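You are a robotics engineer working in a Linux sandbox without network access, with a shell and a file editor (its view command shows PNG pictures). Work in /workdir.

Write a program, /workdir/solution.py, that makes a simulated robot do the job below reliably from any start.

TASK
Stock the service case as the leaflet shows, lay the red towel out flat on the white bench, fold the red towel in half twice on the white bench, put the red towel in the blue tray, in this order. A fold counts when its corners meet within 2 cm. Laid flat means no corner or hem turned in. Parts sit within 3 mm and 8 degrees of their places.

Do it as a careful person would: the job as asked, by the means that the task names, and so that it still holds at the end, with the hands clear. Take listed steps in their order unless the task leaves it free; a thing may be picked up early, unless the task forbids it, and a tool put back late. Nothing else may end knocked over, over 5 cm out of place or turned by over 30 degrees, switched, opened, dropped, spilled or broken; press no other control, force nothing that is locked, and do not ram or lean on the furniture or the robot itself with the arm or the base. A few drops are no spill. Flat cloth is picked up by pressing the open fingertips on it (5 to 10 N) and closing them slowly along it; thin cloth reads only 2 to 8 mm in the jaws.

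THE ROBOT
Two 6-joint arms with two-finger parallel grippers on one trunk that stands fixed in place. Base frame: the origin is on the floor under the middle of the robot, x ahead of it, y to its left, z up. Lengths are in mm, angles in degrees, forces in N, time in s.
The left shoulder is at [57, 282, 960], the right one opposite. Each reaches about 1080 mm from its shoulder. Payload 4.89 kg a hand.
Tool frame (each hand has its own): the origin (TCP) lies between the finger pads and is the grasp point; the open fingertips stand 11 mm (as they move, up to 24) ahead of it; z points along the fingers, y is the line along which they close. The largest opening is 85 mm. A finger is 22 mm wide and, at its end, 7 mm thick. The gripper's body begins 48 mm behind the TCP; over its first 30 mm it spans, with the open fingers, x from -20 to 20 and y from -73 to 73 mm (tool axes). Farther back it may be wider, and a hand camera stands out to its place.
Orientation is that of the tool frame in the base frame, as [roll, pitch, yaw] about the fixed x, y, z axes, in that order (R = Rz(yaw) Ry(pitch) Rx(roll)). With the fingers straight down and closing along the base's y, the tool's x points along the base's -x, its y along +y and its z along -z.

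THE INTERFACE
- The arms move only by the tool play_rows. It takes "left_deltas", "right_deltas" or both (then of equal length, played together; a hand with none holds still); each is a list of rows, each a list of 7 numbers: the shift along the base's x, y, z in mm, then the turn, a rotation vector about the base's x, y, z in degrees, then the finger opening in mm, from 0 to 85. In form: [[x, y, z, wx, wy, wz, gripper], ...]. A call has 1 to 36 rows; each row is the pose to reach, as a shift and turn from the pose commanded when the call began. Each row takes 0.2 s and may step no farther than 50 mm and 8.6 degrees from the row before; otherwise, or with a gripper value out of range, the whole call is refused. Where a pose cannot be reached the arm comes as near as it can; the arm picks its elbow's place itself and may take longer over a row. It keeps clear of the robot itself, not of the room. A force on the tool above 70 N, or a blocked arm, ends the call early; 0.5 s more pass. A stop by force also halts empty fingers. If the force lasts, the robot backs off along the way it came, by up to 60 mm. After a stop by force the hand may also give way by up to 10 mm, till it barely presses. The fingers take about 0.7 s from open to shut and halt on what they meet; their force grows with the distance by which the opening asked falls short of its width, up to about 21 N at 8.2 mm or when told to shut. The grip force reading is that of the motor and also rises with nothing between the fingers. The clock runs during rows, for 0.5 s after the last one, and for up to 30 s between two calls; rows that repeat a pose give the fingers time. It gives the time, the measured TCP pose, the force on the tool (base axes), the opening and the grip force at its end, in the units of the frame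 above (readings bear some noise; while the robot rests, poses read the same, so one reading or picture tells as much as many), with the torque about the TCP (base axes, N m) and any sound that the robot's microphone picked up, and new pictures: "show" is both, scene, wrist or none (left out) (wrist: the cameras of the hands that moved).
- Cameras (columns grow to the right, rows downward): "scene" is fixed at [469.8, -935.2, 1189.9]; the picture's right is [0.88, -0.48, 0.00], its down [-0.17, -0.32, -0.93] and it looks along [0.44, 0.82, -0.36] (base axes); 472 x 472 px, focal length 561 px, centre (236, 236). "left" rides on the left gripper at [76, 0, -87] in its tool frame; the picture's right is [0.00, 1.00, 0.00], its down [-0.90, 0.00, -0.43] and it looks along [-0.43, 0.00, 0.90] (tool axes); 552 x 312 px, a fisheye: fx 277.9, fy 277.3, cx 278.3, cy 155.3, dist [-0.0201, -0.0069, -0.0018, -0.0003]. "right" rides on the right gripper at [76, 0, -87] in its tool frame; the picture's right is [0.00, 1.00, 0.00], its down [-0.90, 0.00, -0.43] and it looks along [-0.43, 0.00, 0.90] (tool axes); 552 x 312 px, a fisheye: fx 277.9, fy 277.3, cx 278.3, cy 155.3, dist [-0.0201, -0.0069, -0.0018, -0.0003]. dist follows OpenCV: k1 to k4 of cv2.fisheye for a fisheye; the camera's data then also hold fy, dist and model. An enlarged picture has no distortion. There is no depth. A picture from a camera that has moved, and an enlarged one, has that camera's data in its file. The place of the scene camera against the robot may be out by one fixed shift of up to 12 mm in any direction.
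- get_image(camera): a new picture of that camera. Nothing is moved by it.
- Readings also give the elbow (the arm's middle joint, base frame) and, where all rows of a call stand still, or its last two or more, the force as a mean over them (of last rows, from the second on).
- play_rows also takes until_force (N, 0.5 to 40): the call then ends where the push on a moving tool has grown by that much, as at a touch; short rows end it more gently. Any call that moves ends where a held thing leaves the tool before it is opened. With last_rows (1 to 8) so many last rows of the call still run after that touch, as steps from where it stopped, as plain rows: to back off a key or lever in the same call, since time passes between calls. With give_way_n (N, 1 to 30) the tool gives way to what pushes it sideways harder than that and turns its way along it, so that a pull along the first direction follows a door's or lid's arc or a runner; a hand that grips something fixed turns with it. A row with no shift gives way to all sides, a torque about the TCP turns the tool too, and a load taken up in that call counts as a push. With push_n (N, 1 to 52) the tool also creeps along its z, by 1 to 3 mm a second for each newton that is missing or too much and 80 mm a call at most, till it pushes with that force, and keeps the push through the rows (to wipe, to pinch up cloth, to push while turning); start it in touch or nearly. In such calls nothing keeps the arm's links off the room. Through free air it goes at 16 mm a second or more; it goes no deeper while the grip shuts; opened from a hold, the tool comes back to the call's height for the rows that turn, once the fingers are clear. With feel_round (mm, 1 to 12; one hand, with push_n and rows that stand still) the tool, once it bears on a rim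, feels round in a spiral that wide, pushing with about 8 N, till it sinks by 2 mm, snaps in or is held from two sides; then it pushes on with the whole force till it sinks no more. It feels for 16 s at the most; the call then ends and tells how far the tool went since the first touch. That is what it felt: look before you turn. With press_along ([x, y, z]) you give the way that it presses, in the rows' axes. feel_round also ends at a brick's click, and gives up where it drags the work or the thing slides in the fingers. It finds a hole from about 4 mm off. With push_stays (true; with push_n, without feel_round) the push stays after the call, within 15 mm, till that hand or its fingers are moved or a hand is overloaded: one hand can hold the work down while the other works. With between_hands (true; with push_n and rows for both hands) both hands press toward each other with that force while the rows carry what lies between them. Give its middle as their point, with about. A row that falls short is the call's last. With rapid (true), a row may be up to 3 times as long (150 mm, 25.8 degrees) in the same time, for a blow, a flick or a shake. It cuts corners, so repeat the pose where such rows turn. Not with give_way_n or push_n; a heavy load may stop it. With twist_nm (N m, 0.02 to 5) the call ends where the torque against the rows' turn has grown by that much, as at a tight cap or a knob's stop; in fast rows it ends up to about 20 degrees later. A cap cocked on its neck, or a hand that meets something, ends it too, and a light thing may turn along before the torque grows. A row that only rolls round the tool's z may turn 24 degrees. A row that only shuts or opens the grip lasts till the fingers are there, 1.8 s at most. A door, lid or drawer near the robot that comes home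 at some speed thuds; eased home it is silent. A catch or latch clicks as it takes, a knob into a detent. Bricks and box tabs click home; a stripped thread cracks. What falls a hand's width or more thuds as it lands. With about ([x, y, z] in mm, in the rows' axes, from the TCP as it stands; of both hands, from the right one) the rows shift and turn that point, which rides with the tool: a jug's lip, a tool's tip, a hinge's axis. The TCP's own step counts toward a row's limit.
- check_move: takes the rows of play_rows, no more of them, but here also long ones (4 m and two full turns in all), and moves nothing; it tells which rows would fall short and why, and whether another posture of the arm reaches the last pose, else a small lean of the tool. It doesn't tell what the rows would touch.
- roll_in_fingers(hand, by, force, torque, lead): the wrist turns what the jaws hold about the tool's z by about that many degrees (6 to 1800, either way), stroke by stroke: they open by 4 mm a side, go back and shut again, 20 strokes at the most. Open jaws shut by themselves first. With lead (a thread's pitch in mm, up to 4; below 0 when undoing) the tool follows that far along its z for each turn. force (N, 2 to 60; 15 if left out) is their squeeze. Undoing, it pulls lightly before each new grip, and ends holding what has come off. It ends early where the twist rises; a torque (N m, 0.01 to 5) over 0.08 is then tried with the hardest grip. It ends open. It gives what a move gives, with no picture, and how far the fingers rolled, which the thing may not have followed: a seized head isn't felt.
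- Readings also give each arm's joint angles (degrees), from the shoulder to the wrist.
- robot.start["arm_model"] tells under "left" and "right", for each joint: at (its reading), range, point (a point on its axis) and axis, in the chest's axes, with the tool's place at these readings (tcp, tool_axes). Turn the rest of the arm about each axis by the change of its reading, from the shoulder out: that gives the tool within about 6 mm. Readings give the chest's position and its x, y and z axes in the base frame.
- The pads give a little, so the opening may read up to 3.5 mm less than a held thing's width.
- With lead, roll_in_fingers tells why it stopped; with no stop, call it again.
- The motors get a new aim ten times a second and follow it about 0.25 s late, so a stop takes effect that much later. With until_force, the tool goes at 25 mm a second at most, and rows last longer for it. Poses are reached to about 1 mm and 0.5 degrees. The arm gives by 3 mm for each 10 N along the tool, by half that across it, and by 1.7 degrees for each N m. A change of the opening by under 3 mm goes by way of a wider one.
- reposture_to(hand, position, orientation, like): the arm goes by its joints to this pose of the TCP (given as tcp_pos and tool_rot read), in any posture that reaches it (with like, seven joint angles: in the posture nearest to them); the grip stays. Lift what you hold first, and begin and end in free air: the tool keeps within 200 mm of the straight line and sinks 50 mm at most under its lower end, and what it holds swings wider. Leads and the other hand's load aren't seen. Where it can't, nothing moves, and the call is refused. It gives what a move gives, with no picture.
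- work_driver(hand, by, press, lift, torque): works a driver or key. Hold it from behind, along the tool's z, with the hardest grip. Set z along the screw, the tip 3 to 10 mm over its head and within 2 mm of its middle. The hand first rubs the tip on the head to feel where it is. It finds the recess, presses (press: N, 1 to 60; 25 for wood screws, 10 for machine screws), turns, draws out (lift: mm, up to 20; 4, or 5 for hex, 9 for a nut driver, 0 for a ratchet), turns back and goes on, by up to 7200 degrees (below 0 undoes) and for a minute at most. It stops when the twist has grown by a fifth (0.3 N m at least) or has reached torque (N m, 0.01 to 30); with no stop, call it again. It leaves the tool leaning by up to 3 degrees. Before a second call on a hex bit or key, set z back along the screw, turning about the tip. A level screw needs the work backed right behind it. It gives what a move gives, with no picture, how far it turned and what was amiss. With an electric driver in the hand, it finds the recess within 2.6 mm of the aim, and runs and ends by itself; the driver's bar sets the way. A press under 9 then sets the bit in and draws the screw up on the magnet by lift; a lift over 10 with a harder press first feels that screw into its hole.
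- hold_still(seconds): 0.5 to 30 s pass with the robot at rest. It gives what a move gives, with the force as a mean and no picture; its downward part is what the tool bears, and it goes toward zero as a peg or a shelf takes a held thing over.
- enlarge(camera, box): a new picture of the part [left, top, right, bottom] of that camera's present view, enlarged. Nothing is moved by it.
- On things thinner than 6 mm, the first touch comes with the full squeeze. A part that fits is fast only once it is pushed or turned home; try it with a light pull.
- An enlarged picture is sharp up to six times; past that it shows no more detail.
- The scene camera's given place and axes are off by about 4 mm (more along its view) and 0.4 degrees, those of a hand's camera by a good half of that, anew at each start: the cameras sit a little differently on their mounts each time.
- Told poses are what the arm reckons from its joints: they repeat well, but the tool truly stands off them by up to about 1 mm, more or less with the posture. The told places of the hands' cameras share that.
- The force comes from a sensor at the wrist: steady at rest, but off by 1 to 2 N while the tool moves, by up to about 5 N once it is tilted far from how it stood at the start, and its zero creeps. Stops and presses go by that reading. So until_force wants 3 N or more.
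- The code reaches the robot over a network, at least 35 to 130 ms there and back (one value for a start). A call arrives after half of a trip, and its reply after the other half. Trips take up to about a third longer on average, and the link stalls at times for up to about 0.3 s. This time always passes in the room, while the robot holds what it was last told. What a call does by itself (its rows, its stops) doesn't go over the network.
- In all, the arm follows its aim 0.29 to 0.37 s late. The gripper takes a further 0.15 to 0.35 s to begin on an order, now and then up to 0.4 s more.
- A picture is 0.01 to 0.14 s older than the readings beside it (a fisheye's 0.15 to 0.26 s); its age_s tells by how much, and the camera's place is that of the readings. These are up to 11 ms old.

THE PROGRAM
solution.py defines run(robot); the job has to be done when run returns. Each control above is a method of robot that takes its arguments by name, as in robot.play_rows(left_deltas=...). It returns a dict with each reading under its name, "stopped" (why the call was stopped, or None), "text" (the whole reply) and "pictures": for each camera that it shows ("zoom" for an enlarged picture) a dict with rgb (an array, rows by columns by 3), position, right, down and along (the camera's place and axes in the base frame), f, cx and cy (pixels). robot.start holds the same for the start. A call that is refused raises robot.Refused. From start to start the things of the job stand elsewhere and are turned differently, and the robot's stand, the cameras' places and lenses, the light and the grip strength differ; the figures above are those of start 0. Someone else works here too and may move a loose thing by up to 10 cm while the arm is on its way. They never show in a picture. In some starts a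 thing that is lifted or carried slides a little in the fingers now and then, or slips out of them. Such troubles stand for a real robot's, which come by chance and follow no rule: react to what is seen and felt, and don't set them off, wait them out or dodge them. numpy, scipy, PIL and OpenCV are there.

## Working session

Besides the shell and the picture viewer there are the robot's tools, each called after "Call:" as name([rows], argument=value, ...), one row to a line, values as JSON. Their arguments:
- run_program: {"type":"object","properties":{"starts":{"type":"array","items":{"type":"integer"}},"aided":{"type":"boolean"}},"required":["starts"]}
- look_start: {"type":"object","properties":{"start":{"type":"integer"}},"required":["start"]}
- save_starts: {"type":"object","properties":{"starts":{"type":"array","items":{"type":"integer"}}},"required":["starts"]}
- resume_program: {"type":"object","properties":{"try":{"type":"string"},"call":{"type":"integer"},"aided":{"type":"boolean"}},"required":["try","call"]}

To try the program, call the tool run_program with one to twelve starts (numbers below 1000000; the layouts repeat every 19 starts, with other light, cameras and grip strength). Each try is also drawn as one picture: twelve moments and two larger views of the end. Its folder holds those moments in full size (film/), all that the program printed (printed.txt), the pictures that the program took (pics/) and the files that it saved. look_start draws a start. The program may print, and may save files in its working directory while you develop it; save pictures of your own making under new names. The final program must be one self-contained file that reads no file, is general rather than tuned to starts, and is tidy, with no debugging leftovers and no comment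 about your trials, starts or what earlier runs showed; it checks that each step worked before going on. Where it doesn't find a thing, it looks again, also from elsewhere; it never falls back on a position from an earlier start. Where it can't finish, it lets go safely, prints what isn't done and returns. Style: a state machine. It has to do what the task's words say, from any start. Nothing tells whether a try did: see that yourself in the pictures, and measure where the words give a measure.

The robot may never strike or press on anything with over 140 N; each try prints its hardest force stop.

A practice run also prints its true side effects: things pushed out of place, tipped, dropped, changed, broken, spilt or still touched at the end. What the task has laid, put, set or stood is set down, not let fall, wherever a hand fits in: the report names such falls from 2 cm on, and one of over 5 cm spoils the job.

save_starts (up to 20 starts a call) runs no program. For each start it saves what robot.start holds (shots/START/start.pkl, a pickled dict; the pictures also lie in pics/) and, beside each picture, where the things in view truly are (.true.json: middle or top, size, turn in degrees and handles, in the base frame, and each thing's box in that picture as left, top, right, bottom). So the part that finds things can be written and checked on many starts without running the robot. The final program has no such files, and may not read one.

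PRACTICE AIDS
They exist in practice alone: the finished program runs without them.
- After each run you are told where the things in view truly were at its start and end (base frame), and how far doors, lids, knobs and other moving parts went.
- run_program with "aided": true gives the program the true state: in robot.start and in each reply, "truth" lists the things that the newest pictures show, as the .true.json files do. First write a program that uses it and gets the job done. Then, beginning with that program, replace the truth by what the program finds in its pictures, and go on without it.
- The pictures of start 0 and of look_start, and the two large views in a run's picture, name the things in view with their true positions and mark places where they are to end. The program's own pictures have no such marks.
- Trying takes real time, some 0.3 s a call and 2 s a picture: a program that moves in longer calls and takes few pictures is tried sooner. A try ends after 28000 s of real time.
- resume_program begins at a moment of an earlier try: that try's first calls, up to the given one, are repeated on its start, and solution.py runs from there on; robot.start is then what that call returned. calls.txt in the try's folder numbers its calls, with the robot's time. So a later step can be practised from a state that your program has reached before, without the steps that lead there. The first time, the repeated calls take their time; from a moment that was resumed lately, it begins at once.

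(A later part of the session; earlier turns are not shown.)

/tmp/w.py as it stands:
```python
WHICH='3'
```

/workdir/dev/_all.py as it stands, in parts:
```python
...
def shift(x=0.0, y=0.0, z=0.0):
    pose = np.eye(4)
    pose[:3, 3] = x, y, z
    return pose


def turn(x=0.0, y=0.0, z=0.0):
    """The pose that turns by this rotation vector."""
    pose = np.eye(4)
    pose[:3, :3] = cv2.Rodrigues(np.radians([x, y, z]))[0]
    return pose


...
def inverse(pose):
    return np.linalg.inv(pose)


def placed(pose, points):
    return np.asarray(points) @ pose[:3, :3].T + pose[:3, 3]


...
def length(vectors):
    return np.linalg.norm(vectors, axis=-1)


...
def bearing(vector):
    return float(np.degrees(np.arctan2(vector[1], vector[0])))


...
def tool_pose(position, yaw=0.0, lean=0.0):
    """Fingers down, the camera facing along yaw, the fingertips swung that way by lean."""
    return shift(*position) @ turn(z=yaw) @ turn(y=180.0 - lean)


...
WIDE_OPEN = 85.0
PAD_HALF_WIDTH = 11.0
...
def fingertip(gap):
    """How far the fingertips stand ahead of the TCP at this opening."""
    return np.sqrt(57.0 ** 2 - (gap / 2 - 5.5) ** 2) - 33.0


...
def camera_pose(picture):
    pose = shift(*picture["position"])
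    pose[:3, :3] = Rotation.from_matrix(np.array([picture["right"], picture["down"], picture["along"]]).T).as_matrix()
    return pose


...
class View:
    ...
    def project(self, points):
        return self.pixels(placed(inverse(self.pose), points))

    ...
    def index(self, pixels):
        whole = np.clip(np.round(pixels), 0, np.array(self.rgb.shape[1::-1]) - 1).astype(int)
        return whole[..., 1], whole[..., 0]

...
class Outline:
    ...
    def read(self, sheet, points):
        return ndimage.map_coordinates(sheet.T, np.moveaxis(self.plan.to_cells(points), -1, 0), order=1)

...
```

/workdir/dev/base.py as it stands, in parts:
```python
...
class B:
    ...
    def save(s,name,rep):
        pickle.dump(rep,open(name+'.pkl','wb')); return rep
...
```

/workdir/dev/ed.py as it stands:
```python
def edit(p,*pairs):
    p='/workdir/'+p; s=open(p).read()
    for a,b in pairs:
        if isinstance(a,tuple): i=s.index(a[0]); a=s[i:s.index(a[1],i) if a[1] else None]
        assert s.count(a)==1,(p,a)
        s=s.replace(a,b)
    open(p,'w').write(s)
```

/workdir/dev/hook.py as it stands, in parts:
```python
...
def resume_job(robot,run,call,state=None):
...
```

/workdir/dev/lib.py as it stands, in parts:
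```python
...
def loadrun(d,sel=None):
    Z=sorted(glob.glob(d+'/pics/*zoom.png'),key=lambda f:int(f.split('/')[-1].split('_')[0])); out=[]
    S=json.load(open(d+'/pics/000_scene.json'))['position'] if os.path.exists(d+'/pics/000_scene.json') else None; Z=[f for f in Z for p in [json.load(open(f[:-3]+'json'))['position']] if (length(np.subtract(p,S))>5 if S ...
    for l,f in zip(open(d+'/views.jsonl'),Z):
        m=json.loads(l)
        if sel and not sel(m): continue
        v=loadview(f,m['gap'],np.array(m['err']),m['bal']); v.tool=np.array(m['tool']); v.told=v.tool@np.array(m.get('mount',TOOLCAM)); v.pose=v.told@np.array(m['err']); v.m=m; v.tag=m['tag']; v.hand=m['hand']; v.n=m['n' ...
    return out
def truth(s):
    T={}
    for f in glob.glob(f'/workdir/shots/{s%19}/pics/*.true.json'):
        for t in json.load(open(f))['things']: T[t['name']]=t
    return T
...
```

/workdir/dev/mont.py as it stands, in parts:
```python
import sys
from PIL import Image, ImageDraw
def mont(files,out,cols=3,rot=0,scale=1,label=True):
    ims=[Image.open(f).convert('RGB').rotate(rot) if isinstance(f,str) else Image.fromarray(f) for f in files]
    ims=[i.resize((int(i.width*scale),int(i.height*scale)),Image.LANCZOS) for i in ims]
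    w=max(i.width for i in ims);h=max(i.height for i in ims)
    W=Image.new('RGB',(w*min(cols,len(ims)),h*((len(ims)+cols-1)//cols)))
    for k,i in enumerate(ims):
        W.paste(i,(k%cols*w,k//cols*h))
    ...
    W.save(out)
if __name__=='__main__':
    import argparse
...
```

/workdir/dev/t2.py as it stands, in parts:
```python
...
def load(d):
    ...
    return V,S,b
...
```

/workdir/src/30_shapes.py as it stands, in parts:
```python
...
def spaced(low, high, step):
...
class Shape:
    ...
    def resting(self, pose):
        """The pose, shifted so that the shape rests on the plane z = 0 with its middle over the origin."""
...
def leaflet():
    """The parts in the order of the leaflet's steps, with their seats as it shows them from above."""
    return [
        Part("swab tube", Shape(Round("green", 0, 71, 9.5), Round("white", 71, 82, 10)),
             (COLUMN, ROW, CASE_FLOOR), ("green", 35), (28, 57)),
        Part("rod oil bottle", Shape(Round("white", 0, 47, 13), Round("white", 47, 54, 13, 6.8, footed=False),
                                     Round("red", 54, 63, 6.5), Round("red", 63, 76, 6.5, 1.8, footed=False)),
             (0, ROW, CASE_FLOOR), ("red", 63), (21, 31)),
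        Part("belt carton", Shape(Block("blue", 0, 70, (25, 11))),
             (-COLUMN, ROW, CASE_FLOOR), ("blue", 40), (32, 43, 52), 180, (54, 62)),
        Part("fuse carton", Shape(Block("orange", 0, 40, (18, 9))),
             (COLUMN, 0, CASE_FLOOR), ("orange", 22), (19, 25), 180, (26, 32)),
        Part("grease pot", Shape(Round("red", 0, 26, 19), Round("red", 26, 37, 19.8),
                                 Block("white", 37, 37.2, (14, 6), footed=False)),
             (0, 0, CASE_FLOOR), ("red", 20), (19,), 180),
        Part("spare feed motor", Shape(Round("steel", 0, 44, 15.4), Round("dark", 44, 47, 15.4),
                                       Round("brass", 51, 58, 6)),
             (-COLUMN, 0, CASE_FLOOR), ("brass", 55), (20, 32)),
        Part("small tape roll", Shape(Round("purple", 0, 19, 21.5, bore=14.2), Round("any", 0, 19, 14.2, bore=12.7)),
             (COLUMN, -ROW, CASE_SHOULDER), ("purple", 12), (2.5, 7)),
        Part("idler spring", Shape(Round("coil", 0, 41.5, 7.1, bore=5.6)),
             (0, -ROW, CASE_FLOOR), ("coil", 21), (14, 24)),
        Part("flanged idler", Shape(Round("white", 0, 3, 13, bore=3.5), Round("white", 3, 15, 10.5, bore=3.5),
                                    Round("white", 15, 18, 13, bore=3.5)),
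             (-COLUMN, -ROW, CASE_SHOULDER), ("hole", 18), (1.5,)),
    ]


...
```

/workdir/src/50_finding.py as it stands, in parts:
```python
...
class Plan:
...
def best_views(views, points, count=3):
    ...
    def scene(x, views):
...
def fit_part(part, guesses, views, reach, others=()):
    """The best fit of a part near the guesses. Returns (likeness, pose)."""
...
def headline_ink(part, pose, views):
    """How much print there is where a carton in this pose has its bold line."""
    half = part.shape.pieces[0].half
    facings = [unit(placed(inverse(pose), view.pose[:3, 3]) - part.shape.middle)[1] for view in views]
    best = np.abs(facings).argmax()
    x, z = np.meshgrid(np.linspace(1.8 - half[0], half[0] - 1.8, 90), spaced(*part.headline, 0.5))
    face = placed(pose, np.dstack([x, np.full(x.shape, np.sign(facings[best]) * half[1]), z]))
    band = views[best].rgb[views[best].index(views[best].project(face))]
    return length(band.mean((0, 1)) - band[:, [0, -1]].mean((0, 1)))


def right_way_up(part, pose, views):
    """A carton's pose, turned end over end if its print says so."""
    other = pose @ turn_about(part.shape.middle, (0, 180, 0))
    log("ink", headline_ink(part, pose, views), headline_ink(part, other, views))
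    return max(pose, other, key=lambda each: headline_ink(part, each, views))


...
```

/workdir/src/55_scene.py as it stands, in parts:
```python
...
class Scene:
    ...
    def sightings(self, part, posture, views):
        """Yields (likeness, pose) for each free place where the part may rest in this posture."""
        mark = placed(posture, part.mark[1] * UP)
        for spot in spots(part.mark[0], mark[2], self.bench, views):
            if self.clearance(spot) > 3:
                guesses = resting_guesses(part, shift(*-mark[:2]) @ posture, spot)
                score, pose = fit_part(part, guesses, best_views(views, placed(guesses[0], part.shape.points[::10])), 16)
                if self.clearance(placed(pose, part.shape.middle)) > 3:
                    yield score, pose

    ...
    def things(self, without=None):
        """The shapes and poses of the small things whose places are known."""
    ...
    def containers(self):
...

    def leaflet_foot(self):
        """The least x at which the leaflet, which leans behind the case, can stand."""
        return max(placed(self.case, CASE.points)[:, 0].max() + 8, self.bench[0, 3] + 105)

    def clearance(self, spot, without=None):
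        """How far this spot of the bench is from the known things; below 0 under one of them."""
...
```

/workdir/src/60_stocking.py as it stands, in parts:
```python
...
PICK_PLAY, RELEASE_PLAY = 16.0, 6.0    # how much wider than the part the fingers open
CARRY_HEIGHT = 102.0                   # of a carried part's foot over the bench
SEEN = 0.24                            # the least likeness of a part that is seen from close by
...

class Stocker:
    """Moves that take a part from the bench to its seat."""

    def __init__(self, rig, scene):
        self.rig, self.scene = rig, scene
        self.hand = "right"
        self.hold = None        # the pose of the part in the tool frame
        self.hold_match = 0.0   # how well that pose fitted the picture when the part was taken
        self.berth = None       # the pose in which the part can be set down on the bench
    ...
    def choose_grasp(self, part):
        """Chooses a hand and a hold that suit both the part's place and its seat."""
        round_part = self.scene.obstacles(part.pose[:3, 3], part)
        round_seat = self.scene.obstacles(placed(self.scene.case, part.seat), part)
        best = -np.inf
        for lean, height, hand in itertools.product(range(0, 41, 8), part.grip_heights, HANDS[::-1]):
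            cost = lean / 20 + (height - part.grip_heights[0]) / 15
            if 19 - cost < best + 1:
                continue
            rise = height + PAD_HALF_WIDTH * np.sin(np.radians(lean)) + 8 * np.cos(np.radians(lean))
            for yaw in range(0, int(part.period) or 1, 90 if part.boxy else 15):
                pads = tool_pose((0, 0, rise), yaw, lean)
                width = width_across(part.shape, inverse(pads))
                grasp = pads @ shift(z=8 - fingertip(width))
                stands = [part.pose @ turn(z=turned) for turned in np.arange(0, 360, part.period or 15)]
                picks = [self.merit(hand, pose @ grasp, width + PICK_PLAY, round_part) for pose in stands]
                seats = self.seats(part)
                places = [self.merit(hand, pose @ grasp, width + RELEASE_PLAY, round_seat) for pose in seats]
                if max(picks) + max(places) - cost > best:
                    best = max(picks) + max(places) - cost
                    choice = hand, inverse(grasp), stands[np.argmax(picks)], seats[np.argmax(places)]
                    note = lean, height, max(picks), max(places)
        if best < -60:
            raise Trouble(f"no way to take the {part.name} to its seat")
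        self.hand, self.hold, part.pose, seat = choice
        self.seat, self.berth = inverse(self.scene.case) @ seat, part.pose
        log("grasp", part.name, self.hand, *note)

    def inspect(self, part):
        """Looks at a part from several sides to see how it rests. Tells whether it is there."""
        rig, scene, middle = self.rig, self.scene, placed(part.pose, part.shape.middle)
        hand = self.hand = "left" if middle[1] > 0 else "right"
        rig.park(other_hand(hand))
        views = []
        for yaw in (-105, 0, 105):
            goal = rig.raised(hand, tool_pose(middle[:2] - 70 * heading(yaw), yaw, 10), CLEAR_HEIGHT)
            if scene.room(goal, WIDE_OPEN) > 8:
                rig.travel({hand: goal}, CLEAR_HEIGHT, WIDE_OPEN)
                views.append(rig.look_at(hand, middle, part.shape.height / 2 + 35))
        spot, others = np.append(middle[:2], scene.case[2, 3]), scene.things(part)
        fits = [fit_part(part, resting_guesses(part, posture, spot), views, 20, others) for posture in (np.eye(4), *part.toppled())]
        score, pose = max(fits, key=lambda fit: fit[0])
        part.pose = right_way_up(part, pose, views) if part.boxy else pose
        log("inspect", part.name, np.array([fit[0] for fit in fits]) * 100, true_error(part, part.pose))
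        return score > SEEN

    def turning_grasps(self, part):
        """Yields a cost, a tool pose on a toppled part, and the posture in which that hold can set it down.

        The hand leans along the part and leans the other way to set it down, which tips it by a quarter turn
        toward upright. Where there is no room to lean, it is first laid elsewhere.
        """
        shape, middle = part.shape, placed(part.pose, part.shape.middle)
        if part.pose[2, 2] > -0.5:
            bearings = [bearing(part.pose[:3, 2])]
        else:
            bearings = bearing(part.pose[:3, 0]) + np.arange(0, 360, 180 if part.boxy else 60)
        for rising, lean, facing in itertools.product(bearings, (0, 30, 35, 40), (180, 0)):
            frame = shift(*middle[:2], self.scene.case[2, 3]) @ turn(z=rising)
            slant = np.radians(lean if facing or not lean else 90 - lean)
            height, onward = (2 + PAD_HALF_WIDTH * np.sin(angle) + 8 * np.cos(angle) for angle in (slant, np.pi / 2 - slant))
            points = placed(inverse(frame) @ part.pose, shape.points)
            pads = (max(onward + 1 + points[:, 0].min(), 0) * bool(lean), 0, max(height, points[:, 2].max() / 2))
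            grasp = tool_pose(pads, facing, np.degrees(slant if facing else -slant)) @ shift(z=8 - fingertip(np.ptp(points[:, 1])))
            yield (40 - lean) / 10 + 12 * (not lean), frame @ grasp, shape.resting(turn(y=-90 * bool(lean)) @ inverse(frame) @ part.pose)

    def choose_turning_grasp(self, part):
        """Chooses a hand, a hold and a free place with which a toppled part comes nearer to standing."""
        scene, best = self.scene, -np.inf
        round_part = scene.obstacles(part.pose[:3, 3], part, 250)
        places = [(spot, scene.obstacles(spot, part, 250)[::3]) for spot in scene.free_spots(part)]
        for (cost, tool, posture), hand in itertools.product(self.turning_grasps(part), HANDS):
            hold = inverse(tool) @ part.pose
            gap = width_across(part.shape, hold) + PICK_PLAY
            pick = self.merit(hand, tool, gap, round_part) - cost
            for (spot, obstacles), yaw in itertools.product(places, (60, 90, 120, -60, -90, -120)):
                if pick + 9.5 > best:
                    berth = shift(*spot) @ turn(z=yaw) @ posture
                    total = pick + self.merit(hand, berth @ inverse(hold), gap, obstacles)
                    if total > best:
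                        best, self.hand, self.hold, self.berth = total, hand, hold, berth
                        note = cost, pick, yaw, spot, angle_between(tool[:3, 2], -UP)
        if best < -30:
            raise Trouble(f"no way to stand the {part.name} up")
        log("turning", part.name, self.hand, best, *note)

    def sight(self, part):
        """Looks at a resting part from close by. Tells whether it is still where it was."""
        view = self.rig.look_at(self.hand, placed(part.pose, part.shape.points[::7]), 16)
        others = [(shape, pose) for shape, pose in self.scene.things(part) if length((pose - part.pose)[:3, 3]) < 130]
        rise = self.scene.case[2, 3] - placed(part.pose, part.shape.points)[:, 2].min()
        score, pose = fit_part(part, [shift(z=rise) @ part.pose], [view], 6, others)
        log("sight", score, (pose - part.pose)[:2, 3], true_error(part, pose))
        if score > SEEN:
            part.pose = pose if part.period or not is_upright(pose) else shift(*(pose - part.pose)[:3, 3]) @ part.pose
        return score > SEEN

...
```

View /workdir/v/m.png

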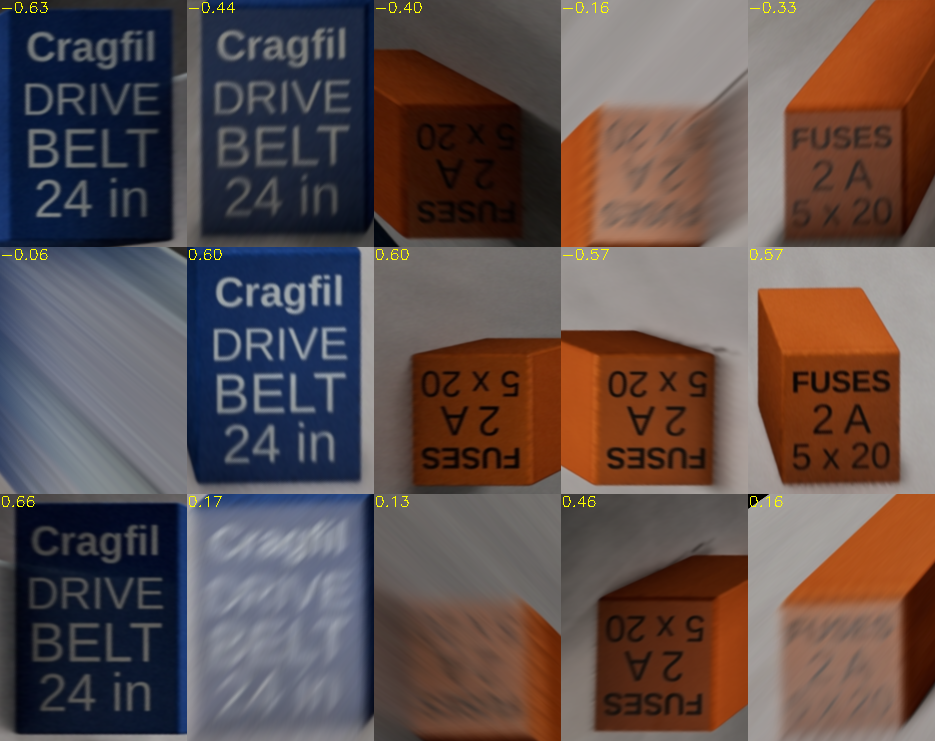

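```bash
cd /workdir && cat > /tmp/e.py <<'E'
exec(open('dev/ed.py').read())
edit('src/50_finding.py',
('''"""How much print there is where a carton in this pose has its bold line."""''','''"""The share of ink in the band where a carton in this pose has its bold line."""'''),
("np.linspace(1.8 - half[0], half[0] - 1.8, 90)","spaced(3 - half[0], half[0] - 3, 0.5)"),
(("    band = views[best].rgb","def right_way_up"),'''    band = views[best].rgb[views[best].index(views[best].project(face))][..., 0]
    darkest, lightest = np.percentile(band, (4, 96))
    return min(band.mean() - darkest, lightest - band.mean()) / (lightest - darkest + 3)


'''))
edit('src/30_shapes.py',("(26, 32)","(27, 33)"))
edit('src/55_scene.py',
("""                score, pose = fit_part(part, guesses, best_views(views, placed(guesses[0], part.shape.points[::10])), 16)
                if self.clearance(placed(pose, part.shape.middle)) > 3:
""","""                near = best_views(views, placed(guesses[0], part.shape.points[::10]))
                score, pose = fit_part(part, guesses, near, 16, self.containers())
                if self.clearance(placed(pose, part.shape.middle)) > 5:
"""))
edit('src/60_stocking.py',
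(("    def turning_grasps","    def choose_turning_grasp"),'''    def turning_grasps(self, part):
        """Yields a cost, a tool pose on a toppled part, and the posture in which that hold can set it down.

        The hand leans along the part and leans the other way to set it down, which tips it by a quarter turn
        toward upright. Where there is no room for that, it is taken from above and first laid elsewhere.
        """
        shape, lying = part.shape, part.pose[2, 2] > -0.5
        below = shift(*placed(part.pose, shape.middle)[:2], placed(part.pose, shape.points)[:, 2].min())
        for yaw, facing in itertools.product((0, 90, 180, 270), (180, 0)):
            frame = below @ turn(z=bearing(part.pose[:3, 2 * lying]) + yaw)
            pose = inverse(frame) @ part.pose
            extent, width, height = np.ptp(placed(pose, shape.points), axis=0)
            to_tool = shift(z=8 - fingertip(width))
            if width + PICK_PLAY > WIDE_OPEN:
                continue
            for aside in (0, 0.25, 0.5):
                pads = tool_pose((aside * extent, 0, max(pad_height(2, 0), height / 2)), facing)
                yield 12 + 8 * aside + width / 20, frame @ pads @ to_tool, shape.resting(pose)
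            for lean in (40, 35, 30) if yaw == 0 or not lying else ():
                first = lean if facing else lean - 90
                along = max(pad_height(3, 90 - abs(first)) - extent / 2, 0)
                pads = tool_pose((along, 0, max(pad_height(2, abs(first)), height / 2)), facing, first)
                yield (40 - lean) / 10, frame @ pads @ to_tool, shape.resting(turn(y=-90) @ pose)

'''),
("""            rise = height + PAD_HALF_WIDTH * np.sin(np.radians(lean)) + 8 * np.cos(np.radians(lean))
""",""),
("tool_pose((0, 0, rise), yaw, lean)","tool_pose((0, 0, pad_height(height, lean)), yaw, lean)"),
("pads @ shift(z=8 - fingertip(width))","pads @ shift(z=PAD_DEPTH - fingertip(width))"),
("to_tool = shift(z=8 - fingertip(width))","to_tool = shift(z=PAD_DEPTH - fingertip(width))"),
("""class Stocker:""",'''def pad_height(clearance, lean):
    """How high the pads bear when the fingers lean and their lowest corner has this clearance."""
    return clearance + PAD_HALF_WIDTH * np.sin(np.radians(lean)) + PAD_DEPTH * np.cos(np.radians(lean))


class Stocker:'''),
("""CARRY_HEIGHT = 102.0 ""","""PAD_DEPTH = 8.0                        # how far behind the fingertips the pads bear on it
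CARRY_HEIGHT = 102.0 """),
("np.append(middle[:2], scene.case[2, 3]), scene.things(part)","np.append(middle[:2], scene.case[2, 3]), scene.neighbours(part)"),
("""        others = [(shape, pose) for shape, pose in self.scene.things(part) if length((pose - part.pose)[:3, 3]) < 130]
""",""),
("@ part.pose], [view], 6, others)","@ part.pose], [view], 6, self.scene.neighbours(part))"))
edit('src/55_scene.py',
("""    def leaflet_foot(self):""",'''    def neighbours(self, part):
        """The things that stand near enough to hide some of a part."""
        return [(shape, pose) for shape, pose in self.things(part) + self.containers()
                if length(placed(pose, shape.points) - part.pose[:3, 3]).min() < 110]

    def leaflet_foot(self):'''))
E
python3 /tmp/e.py; cat > /tmp/a.py <<'E'
exec(open('dev/lib.py').read())
P=leaflet()
for k,n,pose in pickle.load(open('/tmp/ink.pkl','rb')):
    V=loadrun('runs/058_start3',lambda m:n<=m['n']<n+3); right_way_up(P[k],pose,V)
E
python3 /tmp/a.py; grep -n "STATE" runs/058*/log.txt | sed -n 24,36p; cat > dev/fallen.py <<'E'

def run(robot):
    job,state=resume_job(robot,NAME,CALL)
    for p in job.scene.parts: p.doubtful=True
    job.scene.parts=[p for p in job.scene.parts if p.name not in GONE]
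    job.rules[job.make_room]=(0,None); job.rules[job.survey]=(3,job.survey)
    job.run(state)
E
cat > dev/fal.sh <<'E'
#!/bin/sh
cd /workdir; echo "NAME,CALL,GONE='$1',$2,'$3'" > /tmp/w.py; dev/mk.sh /tmp/w.py dev/fallen.py
E
chmod +x dev/fal.sh
```

```text
ink 0.37 0.28
ink 0.39 0.27
ink 0.34 0.43
ink 0.33 0.42
ink 0.36 0.31
110:634.0 v88 STATE stand_part_up call 440
115:661.5 v91 STATE inspect_part call 454
118:680.8 v94 STATE take_part call 461
123:695.2 v97 STATE seat_part call 471
134:712.8 v103 STATE take_part call 485
135:712.8 v103 STATE inspect_part call 485
137:727.1 v106 STATE stand_part_up call 491
140:727.1 v106 STATE put_part_back call 492
141:727.1 v106 STATE survey call 492
151:781.6 v131 STATE take_part call 525
152:781.6 v131 STATE inspect_part call 525
154:796.0 v134 STATE stand_part_up call 531
157:796.0 v134 STATE put_part_back call 532
```

```bash
cd /workdir && dev/fal.sh 058 485 ""
```

```text
(no output)
```

Call:
resume_program(try="058_start3", call=485, aided=true)

```text
start 3: the program ran to its end; ended at 713 s after 0 calls; force stops 0; side effects: none; picture: runs/059_start3/film.png
truly, at the start (base frame, mm): service case middle [913.0, -366.0, 756.0], turned -88.0 degrees; belt carton middle [662.0, -255.0, 775.0], turned -160.0 degrees; rod oil bottle middle [759.0, -505.0, 778.0], turned -152.0 degrees; swab tube middle [774.0, -167.0, 781.0], turned -131.0 degrees; spare feed motor middle [687.0, -145.0, 769.0], turned 1.0 degrees; grease pot middle [765.0, -386.0, 758.0], turned -159.0 degrees; fuse carton middle [858.0, -544.0, 760.0], turned -18.0 degrees; flanged idler middle [640.0, -134.0, 749.0], turned 87.0 degrees; idler spring middle [771.0, -453.0, 761.0], turned -4.0 degrees; small tape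 roll middle [689.0, -341.0, 749.0], turned -131.0 degrees; red towel middle [745.0, 343.0, 759.0], its own corners [[707.0, 375.0, 741.0], [697.0, 231.0, 741.0], [747.0, 250.0, 771.0], [821.0, 461.0, 741.0]], 30% lying open; white bench top [945.0, -50.0, 740.0], turned -90.0 degrees; blue tray top [1066.0, 171.0, 744.0], turned -103.0 degrees; spring stand middle [655.0, -475.0, 749.0], turned 0.0 degrees
truly, at the end (base frame, mm): service case middle [913.0, -366.0, 756.0], turned -88.0 degrees; belt carton middle [958.0, -300.0, 780.0], turned 92.0 degrees; rod oil bottle middle [961.0, -364.0, 783.0], turned 177.0 degrees; swab tube middle [962.0, -428.0, 786.0], turned 29.0 degrees; spare feed motor middle [697.0, -142.0, 769.0], turned 14.0 degrees; grease pot middle [806.0, -351.0, 760.0], turned 169.0 degrees; fuse carton middle [915.0, -430.0, 765.0], turned -88.0 degrees; flanged idler middle [665.0, -232.0, 752.0], turned -93.0 degrees; idler spring middle [772.0, -412.0, 747.0], turned -20.0 degrees; small tape roll middle [704.0, -390.0, 749.0], turned -142.0 degrees; red towel middle [745.0, 343.0, 759.0], its own corners [[707.0, 375.0, 741.0], [697.0, 231.0, 741.0], [747.0, 250.0, 771.0], [821.0, 461.0, 741.0]], 30% lying open; white bench top [945.0, -50.0, 740.0], turned -90.0 degrees; blue tray top [1066.0, 171.0, 744.0], turned -103.0 degrees; case leaflet middle [1153.0, -283.0, 873.0], turned -96.0 degrees; spring stand middle [655.0, -475.0, 749.0], turned 0.0 degrees
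CRASH AttributeError("'NoneType' object has no attribute 'pose'") [('run', 2384), ('run', 2380), ('run', 2102), ('inspect_part', 2130), ('inspect', 1180)]
```

```bash
cd /workdir; grep -E "found|inspect |turning|TROUBLE|ink|seated" runs/059*/log.txt | cut -c1-150 | head -40;  dev/fal.sh 057_start2 225 ""
```

```text
(no output)
```

Call:
resume_program(try="057_start2", call=225, aided=true)

```text
start 2: the program ran to its end; ended at 855 s after 360 calls; force stops 0; side effects: kit motor on the floor; picture: runs/060_start2/film.png
truly, at the start (base frame, mm): service case middle [938.0, -344.0, 756.0], turned -61.0 degrees; belt carton middle [722.0, -295.0, 775.0], turned -151.0 degrees; rod oil bottle middle [694.0, -157.0, 778.0], turned 46.0 degrees; swab tube middle [752.0, -240.0, 781.0], turned -96.0 degrees; spare feed motor middle [642.0, -364.0, 769.0], turned 174.0 degrees; grease pot middle [786.0, -523.0, 758.0], turned 148.0 degrees; fuse carton middle [645.0, -311.0, 760.0], turned -91.0 degrees; flanged idler middle [692.0, -407.0, 749.0], turned 58.0 degrees; idler spring middle [771.0, -437.0, 761.0], turned -177.0 degrees; small tape roll middle [674.0, -537.0, 749.0], turned 51.0 degrees; red towel middle [735.0, 224.0, 761.0], its own corners [[712.0, 249.0, 742.0], [665.0, 132.0, 741.0], [698.0, 138.0, 771.0], [831.0, 353.0, 743.0]], 27% lying open; white bench top [945.0, -50.0, 740.0], turned -90.0 degrees; blue tray top [995.0, 208.0, 744.0], turned -73.0 degrees; spring stand middle [655.0, -475.0, 749.0], turned 0.0 degrees
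truly, at the end (base frame, mm): service case middle [938.0, -344.0, 756.0], turned -61.0 degrees; belt carton middle [947.0, -264.0, 780.0], turned -60.0 degrees; rod oil bottle middle [979.0, -321.0, 783.0], turned 139.0 degrees; swab tube middle [1010.0, -377.0, 786.0], turned 105.0 degrees; spare feed motor middle [700.0, -867.0, 16.0], turned 65.0 degrees; grease pot middle [937.0, -343.0, 763.0], turned 119.0 degrees; fuse carton middle [969.0, -400.0, 765.0], turned -61.0 degrees; flanged idler middle [669.0, -417.0, 752.0], turned 176.0 degrees; idler spring middle [814.0, -465.0, 747.0], turned -142.0 degrees; small tape roll middle [672.0, -532.0, 749.0], turned 67.0 degrees; red towel middle [735.0, 224.0, 761.0], its own corners [[712.0, 249.0, 742.0], [665.0, 132.0, 741.0], [698.0, 138.0, 771.0], [831.0, 353.0, 743.0]], 27% lying open; white bench top [945.0, -50.0, 740.0], turned -90.0 degrees; blue tray top [995.0, 208.0, 744.0], turned -73.0 degrees; spring stand middle [655.0, -475.0, 749.0], turned 0.0 degrees
take_part: the spare feed motor is not in the fingers
survey: not found: spare feed motor
survey: not found: spare feed motor
Not done: stocking the service case; laying the towel out flat; the first fold; the second fold; putting the towel in the tray; sliding the tray back to its place
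```

```bash
cd /workdir; grep -E "found|inspect |turning|TROUBLE|ink|seated" runs/060*/log.txt | cut -c1-150 | head -60
```

```text
258.9 v24 found spring stand 0.71 (array([ 654.1, -474.4,  748.5]), 1)
258.9 v24 found swab tube 0.65 (array([ 771.9, -223. ,  749.8]), 0)
258.9 v24 found rod oil bottle 0.61 (array([ 704.6, -192.5,  752.9]), 0)
258.9 v24 found belt carton 0.49 (array([ 725.6, -326.8,  751. ]), 0)
258.9 v24 found fuse carton 0.31 (array([ 678.4, -283. ,  749. ]), 0)
258.9 v24 found grease pot 0.52 (array([ 731.1, -519.5,  758.6]), 1)
258.9 v24 found spare feed motor 0.54 (array([ 629. , -383.4,  769. ]), 1)
258.9 v24 found small tape roll 0.79 (array([ 671.5, -531.8,  749.5]), 1)
258.9 v24 found idler spring 0.34 (array([ 813.3, -464. ,  746.9]), 0)
258.9 v24 found flanged idler 0.69 (array([ 668.4, -415.9,  752.9]), 0)
308.4 v28 inspect swab tube [ 3.5 69.2] E[ 0.5 -0.8 -0.9] tilt 90.0/89.0 yaw 0
308.4 v28 turning swab tube left 17.89 0.0 8.99 -120 [690.  -52.1 739.3] 40.0
360.2 v34 inspect swab tube [72.1  5.7] E[ 0.1 -0.4 -0.7] tilt 0.0/0.0 yaw 0
392.7 v43 seated swab tube 0.81 [-0.6 -0.2] -6.03 E[-0.2  0.9 -0.8] tilt 0.0/0.0 yaw 0
407.3 v46 inspect rod oil bottle [ 0.  68.3] E[-0.4  0.2 -0.9] tilt 90.0/90.0 yaw 0
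407.3 v46 turning rod oil bottle right 18.03 0.0 8.97 60 [870.  -52.1 739.2] 50.0
457.5 v52 inspect rod oil bottle [65.2  0. ] E[ 0.8 -0.6 -0.8] tilt 0.0/0.0 yaw 0
490.1 v61 seated rod oil bottle 0.71 [ 0.6 -0.4] -0.03 E[-0.6  0.9 -1. ] tilt 0.0/0.0 yaw 0
504.5 v64 ink 0.38 0.23
504.5 v64 inspect belt carton [10.  15.  64.3  8.9] E[-0.1  0.1 -1. ] tilt 90.0/90.0 yaw 0
504.5 v64 turning belt carton right 18.04 0.0 8.98 60 [870.  -52.1 739. ] 50.0
555.8 v70 ink 0.26 0.37
555.8 v70 inspect belt carton [51.6 18.7  8.4 55.1] E[ 0.1  0.1 -1. ] tilt 0.0/0.0 yaw 1
590.6 v79 seated belt carton 0.87 [ 0.4 -0.4] 0.29 E[ 0.6 -0.  -1. ] tilt 0.0/0.0 yaw -1
603.4 v82 ink 0.33 0.39
603.4 v82 inspect fuse carton [20.6 21.7 82.1 20.9] E[ 0.1  0.1 -1. ] tilt 90.0/90.0 yaw -0
603.4 v82 turning fuse carton right 18.45 0.0 9.43 60 [ 690.  -112.1  739. ] 50.0
650.6 v88 ink 0.33 0.37
650.6 v88 inspect fuse carton [79.  29.6 14.8 80.4] E[ 0.3  0.3 -1. ] tilt 0.0/0.0 yaw 0
681.8 v97 seated fuse carton 0.88 [ 0.4 -0.3] -0.35 E[-0.1  0.8 -1.1] tilt 0.0/0.0 yaw 0
697.9 v100 inspect grease pot [49.1  0.  30.1] E[-0.2  0.1 -0.5] tilt 0.0/0.0 yaw -0
728.3 v109 seated grease pot 0.51 [-0.4  0.1] -0.05 E[ 0.4 -0.4 -0.5] tilt 0.0/0.0 yaw 0
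743.2 v112 inspect spare feed motor [72.9  0. ] E[-0.4  0.5 -1.1] tilt 0.0/0.0 yaw -0
757.6 v115 TROUBLE the spare feed motor is not in the fingers
772.4 v139 found spring stand 0.71 (array([ 654.5, -474.6,  748.5]), 1)
772.4 v139 found spare feed motor 0.18 False
772.4 v139 found small tape roll 0.8 (array([ 672.2, -531.8,  749.5]), 1)
772.4 v139 found idler spring 0.42 (array([ 813.6, -465.1,  746.9]), 0)
772.4 v139 found flanged idler 0.67 (array([ 669.5, -416.6,  752.9]), 0)
772.4 v139 TROUBLE not found: spare feed motor
817.8 v163 found spring stand 0.69 (array([ 654.4, -474.1,  748.5]), 1)
817.8 v163 found spare feed motor 0.18 False
817.8 v163 found small tape roll 0.78 (array([ 672.1, -531.7,  749.5]), 1)
817.8 v163 found idler spring 0.32 (array([ 813.4, -464.7,  746.9]), 0)
817.8 v163 found flanged idler 0.71 (array([ 669.2, -416.4,  752.9]), 0)
817.8 v163 TROUBLE not found: spare feed motor
```

```bash
cd /workdir && sed -i 's/    job.run(state)/    job.run(state if state==job.survey else job.take_part)/' dev/fallen.py && dev/fal.sh 058 485 ""; grep STATE runs/060*/log.txt | tail -8
```

```text
743.2 v112 STATE take_part call 509
757.6 v115 STATE put_part_back call 519
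757.6 v115 STATE survey call 519
772.4 v139 STATE survey call 550
817.8 v163 STATE survey call 581
817.8 v163 STATE give_up call 581
817.8 v163 STATE return_tray call 581
817.8 v163 STATE withdraw call 582
```

Call:
resume_program(try="058_start3", call=485, aided=true)

```text
start 3: the program ran to its end; ended at 1207 s after 283 calls; force stops 0; side effects: none; picture: runs/061_start3/film.png
truly, at the start (base frame, mm): service case middle [913.0, -366.0, 756.0], turned -88.0 degrees; belt carton middle [662.0, -255.0, 775.0], turned -160.0 degrees; rod oil bottle middle [759.0, -505.0, 778.0], turned -152.0 degrees; swab tube middle [774.0, -167.0, 781.0], turned -131.0 degrees; spare feed motor middle [687.0, -145.0, 769.0], turned 1.0 degrees; grease pot middle [765.0, -386.0, 758.0], turned -159.0 degrees; fuse carton middle [858.0, -544.0, 760.0], turned -18.0 degrees; flanged idler middle [640.0, -134.0, 749.0], turned 87.0 degrees; idler spring middle [771.0, -453.0, 761.0], turned -4.0 degrees; small tape roll middle [689.0, -341.0, 749.0], turned -131.0 degrees; red towel middle [745.0, 343.0, 759.0], its own corners [[707.0, 375.0, 741.0], [697.0, 231.0, 741.0], [747.0, 250.0, 771.0], [821.0, 461.0, 741.0]], 30% lying open; white bench top [945.0, -50.0, 740.0], turned -90.0 degrees; blue tray top [1066.0, 171.0, 744.0], turned -103.0 degrees; spring stand middle [655.0, -475.0, 749.0], turned 0.0 degrees
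truly, at the end (base frame, mm): service case middle [913.0, -366.0, 756.0], turned -88.0 degrees; belt carton middle [958.0, -300.0, 780.0], turned 92.0 degrees; rod oil bottle middle [961.0, -364.0, 783.0], turned 177.0 degrees; swab tube middle [962.0, -428.0, 786.0], turned 29.0 degrees; spare feed motor middle [912.0, -302.0, 774.0], turned 1.0 degrees; grease pot middle [913.0, -366.0, 763.0], turned -89.0 degrees; fuse carton middle [915.0, -430.0, 765.0], turned -88.0 degrees; flanged idler middle [865.0, -303.0, 766.0], turned -12.0 degrees; idler spring middle [866.0, -367.0, 766.0], turned 146.0 degrees; small tape roll middle [868.0, -431.0, 766.0], turned -151.0 degrees; red towel middle [745.0, 343.0, 759.0], its own corners [[707.0, 375.0, 741.0], [697.0, 231.0, 741.0], [747.0, 250.0, 771.0], [821.0, 461.0, 741.0]], 30% lying open; white bench top [945.0, -50.0, 740.0], turned -90.0 degrees; blue tray top [1066.0, 171.0, 744.0], turned -103.0 degrees; spring stand middle [655.0, -475.0, 749.0], turned 0.0 degrees
Not done: laying the towel out flat; the first fold; the second fold; putting the towel in the tray; sliding the tray back to its place
```

```bash
cd /workdir; grep -E "found|inspect |turning|TROUBLE|ink|seated" runs/061*/log.txt | cut -c1-150 | head -40;  dev/fal.sh 057_start1 197 "flanged idler,fuse carton,swab tube,rod oil bottle"
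```

```text
727.2 v3 inspect grease pot [ 9.  38.3 17.4] E[-0.2 -0.9 -0.7] tilt 90.0/88.0 yaw 69
727.2 v3 turning grease pot right 2.43 15.86 -6.77 -120 [689.8   7.9 739.6] 0.0
775.4 v9 inspect grease pot [10.3 55.7 22.1] E[-0.4 -0.1 -0.7] tilt 90.0/88.0 yaw 82
775.4 v9 turning grease pot left 18.47 0.0 9.43 90 [689.8   7.9 739.6] 40.0
818.9 v15 inspect grease pot [51.3  9.4 39.9] E[-0.1  0.4  0.2] tilt 0.0/0.0 yaw 0
846.7 v40 found spring stand 0.72 (array([ 655.5, -476. ,  748.5]), 1)
846.7 v40 found grease pot 0.47 (array([714.5, 100.6, 758.6]), 1)
846.7 v40 found spare feed motor 0.83 (array([ 697.8, -142.4,  769. ]), 1)
846.7 v40 found small tape roll 0.68 (array([ 704.2, -390.4,  749.5]), 1)
846.7 v40 found idler spring 0.32 (array([ 772.6, -412.8,  746.9]), 0)
846.7 v40 found flanged idler 0.56 (array([ 665.6, -233.3,  752.9]), 0)
914.5 v50 seated grease pot 0.55 [ 0.3 -0. ] -0.25 E[ 0.6 -0.6 -0.3] tilt 0.0/0.0 yaw 1
930.7 v53 inspect spare feed motor [69.  0.] E[ 0.6 -0.5 -0.9] tilt 0.0/0.0 yaw -0
963.1 v62 seated spare feed motor 0.64 [ 0.4 -0.4] 3.0 E[-0.2 -0.5 -0.4] tilt 0.0/0.0 yaw 0
977.5 v65 inspect small tape roll [84.2 13.1] E[-0.3 -0.2  0.1] tilt 0.0/0.0 yaw -0
1008.8 v74 seated small tape roll 0.98 [0.2 0.2] 2.81 E[-0.3 -1.1  0.1] tilt 0.0/0.0 yaw -0
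1022.9 v77 inspect idler spring [11.4 44.7] E[ 0.3 -0.3 -0.5] tilt 90.0/90.0 yaw 0
1022.9 v77 turning idler spring right 17.88 0.0 8.8 60 [689.8 -52.1 739.6] 50.0
1073.9 v83 inspect idler spring [47.9 16. ] E[-0.2 -1.4 -0.6] tilt 0.0/180.0 yaw -0
1111.0 v92 seated idler spring 0.53 [ 0.1 -0.7] 6.02 E[-0.5 -0.6 -0.3] tilt 0.0/180.0 yaw 0
1125.0 v95 inspect flanged idler [27.4 70.3] E[ 0.6 -0.8  0.9] tilt 90.0/90.0 yaw -0
1125.0 v95 turning flanged idler right 18.59 0.0 9.42 -120 [ 689.8 -172.1  740. ] 40.0
1169.7 v101 inspect flanged idler [86.9 30.8] E[-0.3 -0.9 -0. ] tilt 0.0/180.0 yaw 0
1200.5 v110 seated flanged idler 0.91 [ 0.6 -0.7] 5.96 E[-0.6 -0.6 -0. ] tilt 0.0/180.0 yaw 0
```

Call:
resume_program(try="057_start1", call=197, aided=true)

```text
start 1: the program ran to its end; ended at 417 s after 118 calls; force stops 1, the hardest at 70 N; side effects: kit fuses on the floor; kit idler on the floor; picture: runs/062_start1/film.png
truly, at the start (base frame, mm): service case middle [914.0, -401.0, 756.0], turned 98.0 degrees; belt carton middle [660.0, -487.0, 775.0], turned -102.0 degrees; rod oil bottle middle [696.0, -93.0, 778.0], turned 159.0 degrees; swab tube middle [813.0, -169.0, 781.0], turned -68.0 degrees; spare feed motor middle [883.0, -123.0, 769.0], turned -146.0 degrees; grease pot middle [774.0, -358.0, 758.0], turned -99.0 degrees; fuse carton middle [648.0, -161.0, 760.0], turned 15.0 degrees; flanged idler middle [754.0, -468.0, 749.0], turned -153.0 degrees; idler spring middle [725.0, -166.0, 761.0], turned 46.0 degrees; small tape roll middle [713.0, -272.0, 749.0], turned 177.0 degrees; red towel middle [751.0, 323.0, 760.0], its own corners [[713.0, 338.0, 741.0], [693.0, 201.0, 742.0], [776.0, 234.0, 776.0], [816.0, 439.0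, 741.0]], 34% lying open; white bench top [945.0, 50.0, 740.0], turned -90.0 degrees; blue tray top [1107.0, 302.0, 744.0], turned -85.0 degrees; spring stand middle [655.0, -375.0, 749.0], turned 0.0 degrees
truly, at the end (base frame, mm): service case middle [914.0, -401.0, 756.0], turned 98.0 degrees; belt carton middle [693.0, -547.0, 751.0], turned -142.0 degrees; rod oil bottle middle [717.0, -178.0, 753.0], turned -179.0 degrees; swab tube middle [866.0, -206.0, 750.0], turned 110.0 degrees; spare feed motor middle [873.0, -153.0, 756.0], turned 169.0 degrees; grease pot middle [775.0, -285.0, 758.0], turned -99.0 degrees; fuse carton middle [653.0, -225.0, 9.0], turned 17.0 degrees; flanged idler middle [343.0, -974.0, 9.0], turned -141.0 degrees; idler spring middle [744.0, -202.0, 747.0], turned -172.0 degrees; small tape roll middle [736.0, -248.0, 761.0], turned 83.0 degrees; red towel middle [751.0, 323.0, 760.0], its own corners [[713.0, 338.0, 741.0], [693.0, 201.0, 742.0], [776.0, 234.0, 776.0], [816.0, 439.0, 741.0]], 34% lying open; white bench top [945.0, 50.0, 740.0], turned -90.0 degrees; blue tray top [1107.0, 302.0, 744.0], turned -85.0 degrees; spring stand middle [655.0, -375.0, 749.0], turned 0.0 degrees
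SHORT 295.2 ['the right wrist leant on something, up to 31 N', 'stopped in row 10 (right hand): the force on the tool passed its limit at 70 N (the readings are from after the stop); the commanded pose is now the measured one'] stopped in row 10 (right hand): the force on the tool passed its limit at 70 N (the readings are from after the stop); the commanded pose is now the measured one
stand_part_up: stopped in row 10 (right hand): the force on the tool passed its limit at 70 N (the readings are from after the stop); the commanded pose is now the measured one
survey: not found: belt carton
SHORT 410.6 ['the right wrist leant on something, up to 97 N', 'hardest press of base, trunk or arm so far: 92 N', 'stopped in row 10 (right hand): the arm was blocked (hand on something outside); the commanded pose is now the measured one'] stopped in row 10 (right hand): the arm was blocked (hand on something outside); the commanded pose is now the measured one
stand_part_up: stopped in row 10 (right hand): the arm was blocked (hand on something outside); the commanded pose is now the measured one
Not done: stocking the service case; laying the towel out flat; the first fold; the second fold; putting the towel in the tray; sliding the tray back to its place
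```

```bash
cd /workdir; grep -E "inspect |turning|TROUBLE|ink|seated" runs/062*/log.txt | cut -c1-150 | head -60
```

```text
285.0 v28 ink 0.41 0.25
285.0 v28 inspect belt carton [11.  14.5 56.2 10.2] E[ 0.1  1.  -0.6] tilt 90.0/90.0 yaw -0
285.0 v28 turning belt carton right 18.42 0.0 9.32 60 [689.7 -11.1 739.4] 50.0
295.2 v28 TROUBLE stopped in row 10 (right hand): the force on the tool passed its limit at 70 N (the readings are from after the stop); the commanded
313.5 v52 TROUBLE not found: belt carton
400.4 v80 ink 0.41 0.26
400.4 v80 inspect belt carton [10.8 15.6 58.6  9.9] E[ 0.1  0.7 -0.9] tilt 90.0/90.0 yaw 0
400.4 v80 turning belt carton right 18.43 0.0 9.32 60 [689.7 -11.1 739.1] 50.0
410.6 v80 TROUBLE stopped in row 10 (right hand): the arm was blocked (hand on something outside); the commanded pose is now the measured one
```

```bash
cd /workdir && ls runs/062_start1/film | head -20; python3 - <<'E'
from PIL import Image
import glob
im=Image.open('runs/062_start1/film.png'); print(im.size); im.resize((im.width*1400//im.width,im.height*1400//im.width)).save('v/m.png')
E
```

```text
00_0s.png
01_16s.png
02_61s.png
03_80s.png
04_98s.png
05_120s.png
06_151s.png
07_179s.png
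08_214s.png
09_267s.png
10_334s.png
11_417s.png
(1280, 1000)
```

View /workdir/v/m.png

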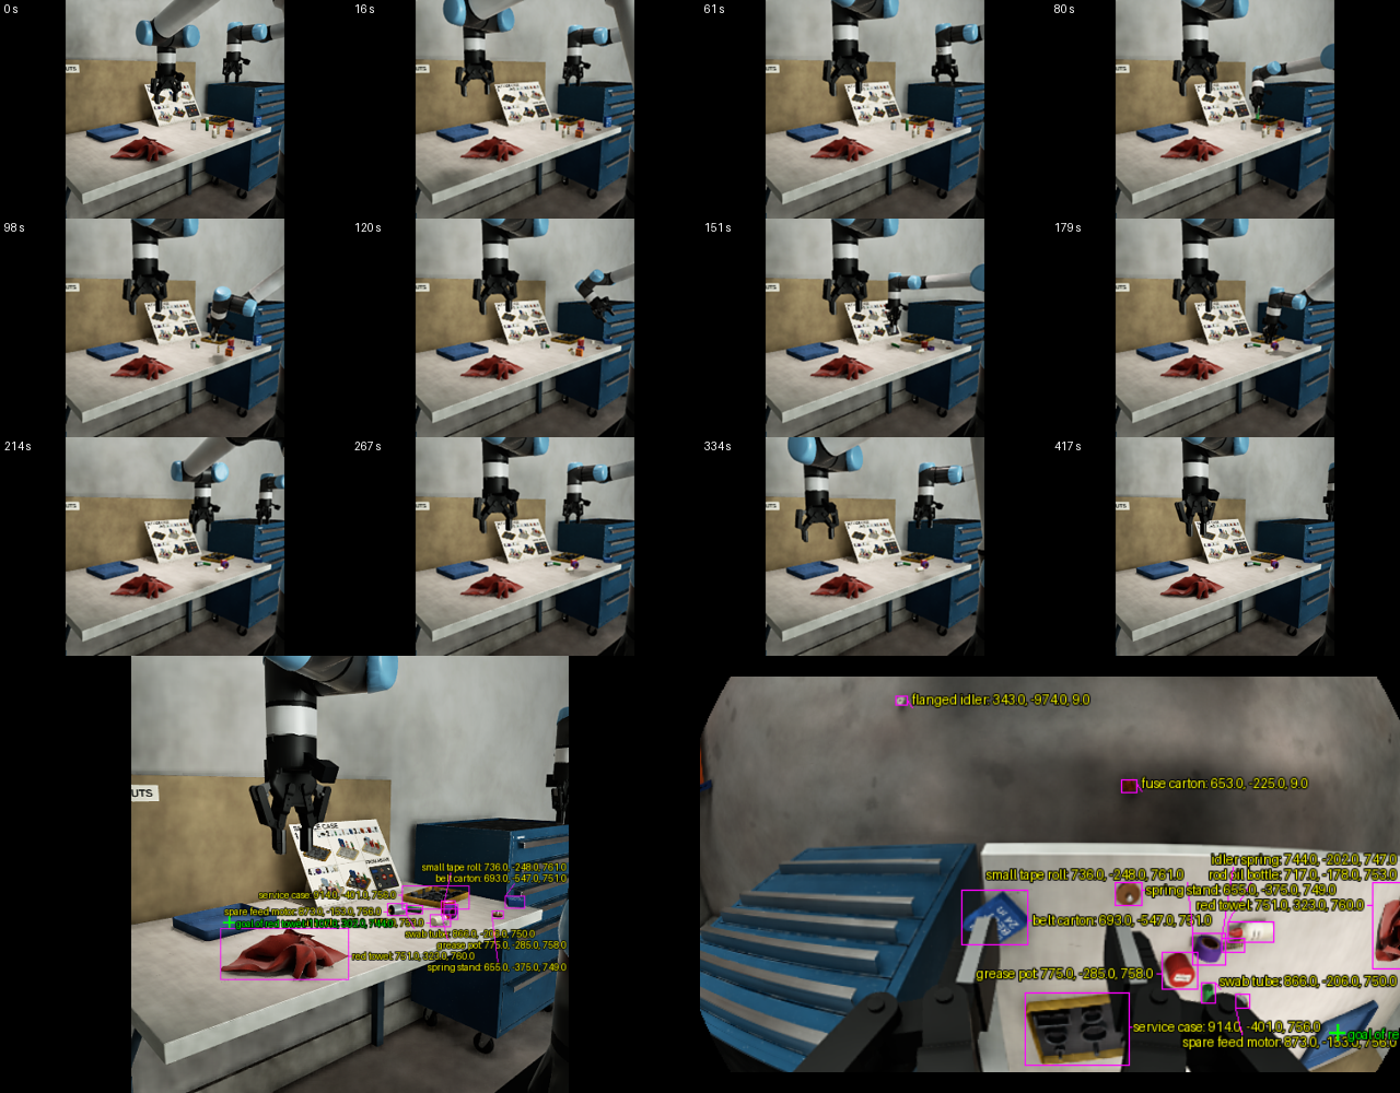

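```bash
cd /workdir && cat > /tmp/a.py <<'E'
exec(open('dev/lib.py').read())
ims=[]
for s in range(19):
    c=json.load(open(f'shots/{s}/pics/000_scene.json')); im=np.array(Image.open(f'shots/{s}/pics/000_scene.png').convert('RGB')); by=truth(s)['white bench']['top'][1]
    P=camera_pose(c)
    def pr(p): q=placed(inverse(P),p); return tuple(np.int_(q[:2]/q[2]*c['f']+236).tolist())
    for z in (900,1000):
        cv2.line(im,pr((800,by-650,z)),pr((1290,by-650,z)),(255,255,0),1); cv2.line(im,pr((800,by-650,z)),pr((800,by-650,740)),(255,255,0),1)
    cv2.putText(im,'%d y%d'%(s,by),(5,25),0,.9,(255,255,0),2)
    ims.append(cv2.resize(im,(300,300),interpolation=cv2.INTER_AREA))
ims.append(ims[0]*0)
Image.fromarray(np.vstack([np.hstack(ims[i:i+5]) for i in range(0,20,5)])).save('v/m.png')
E
python3 /tmp/a.py
```

```text
Traceback (most recent call last):
  File "/tmp/a.py", line 4, in <module>
    c=json.load(open(f'shots/{s}/pics/000_scene.json')); im=np.array(Image.open(f'shots/{s}/pics/000_scene.png').convert('RGB')); by=truth(s)['white bench']['top'][1]
                                                                                                                                     ~~~~~~~~^^^^^^^^^^^^^^^
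KeyError: 'white bench'
```

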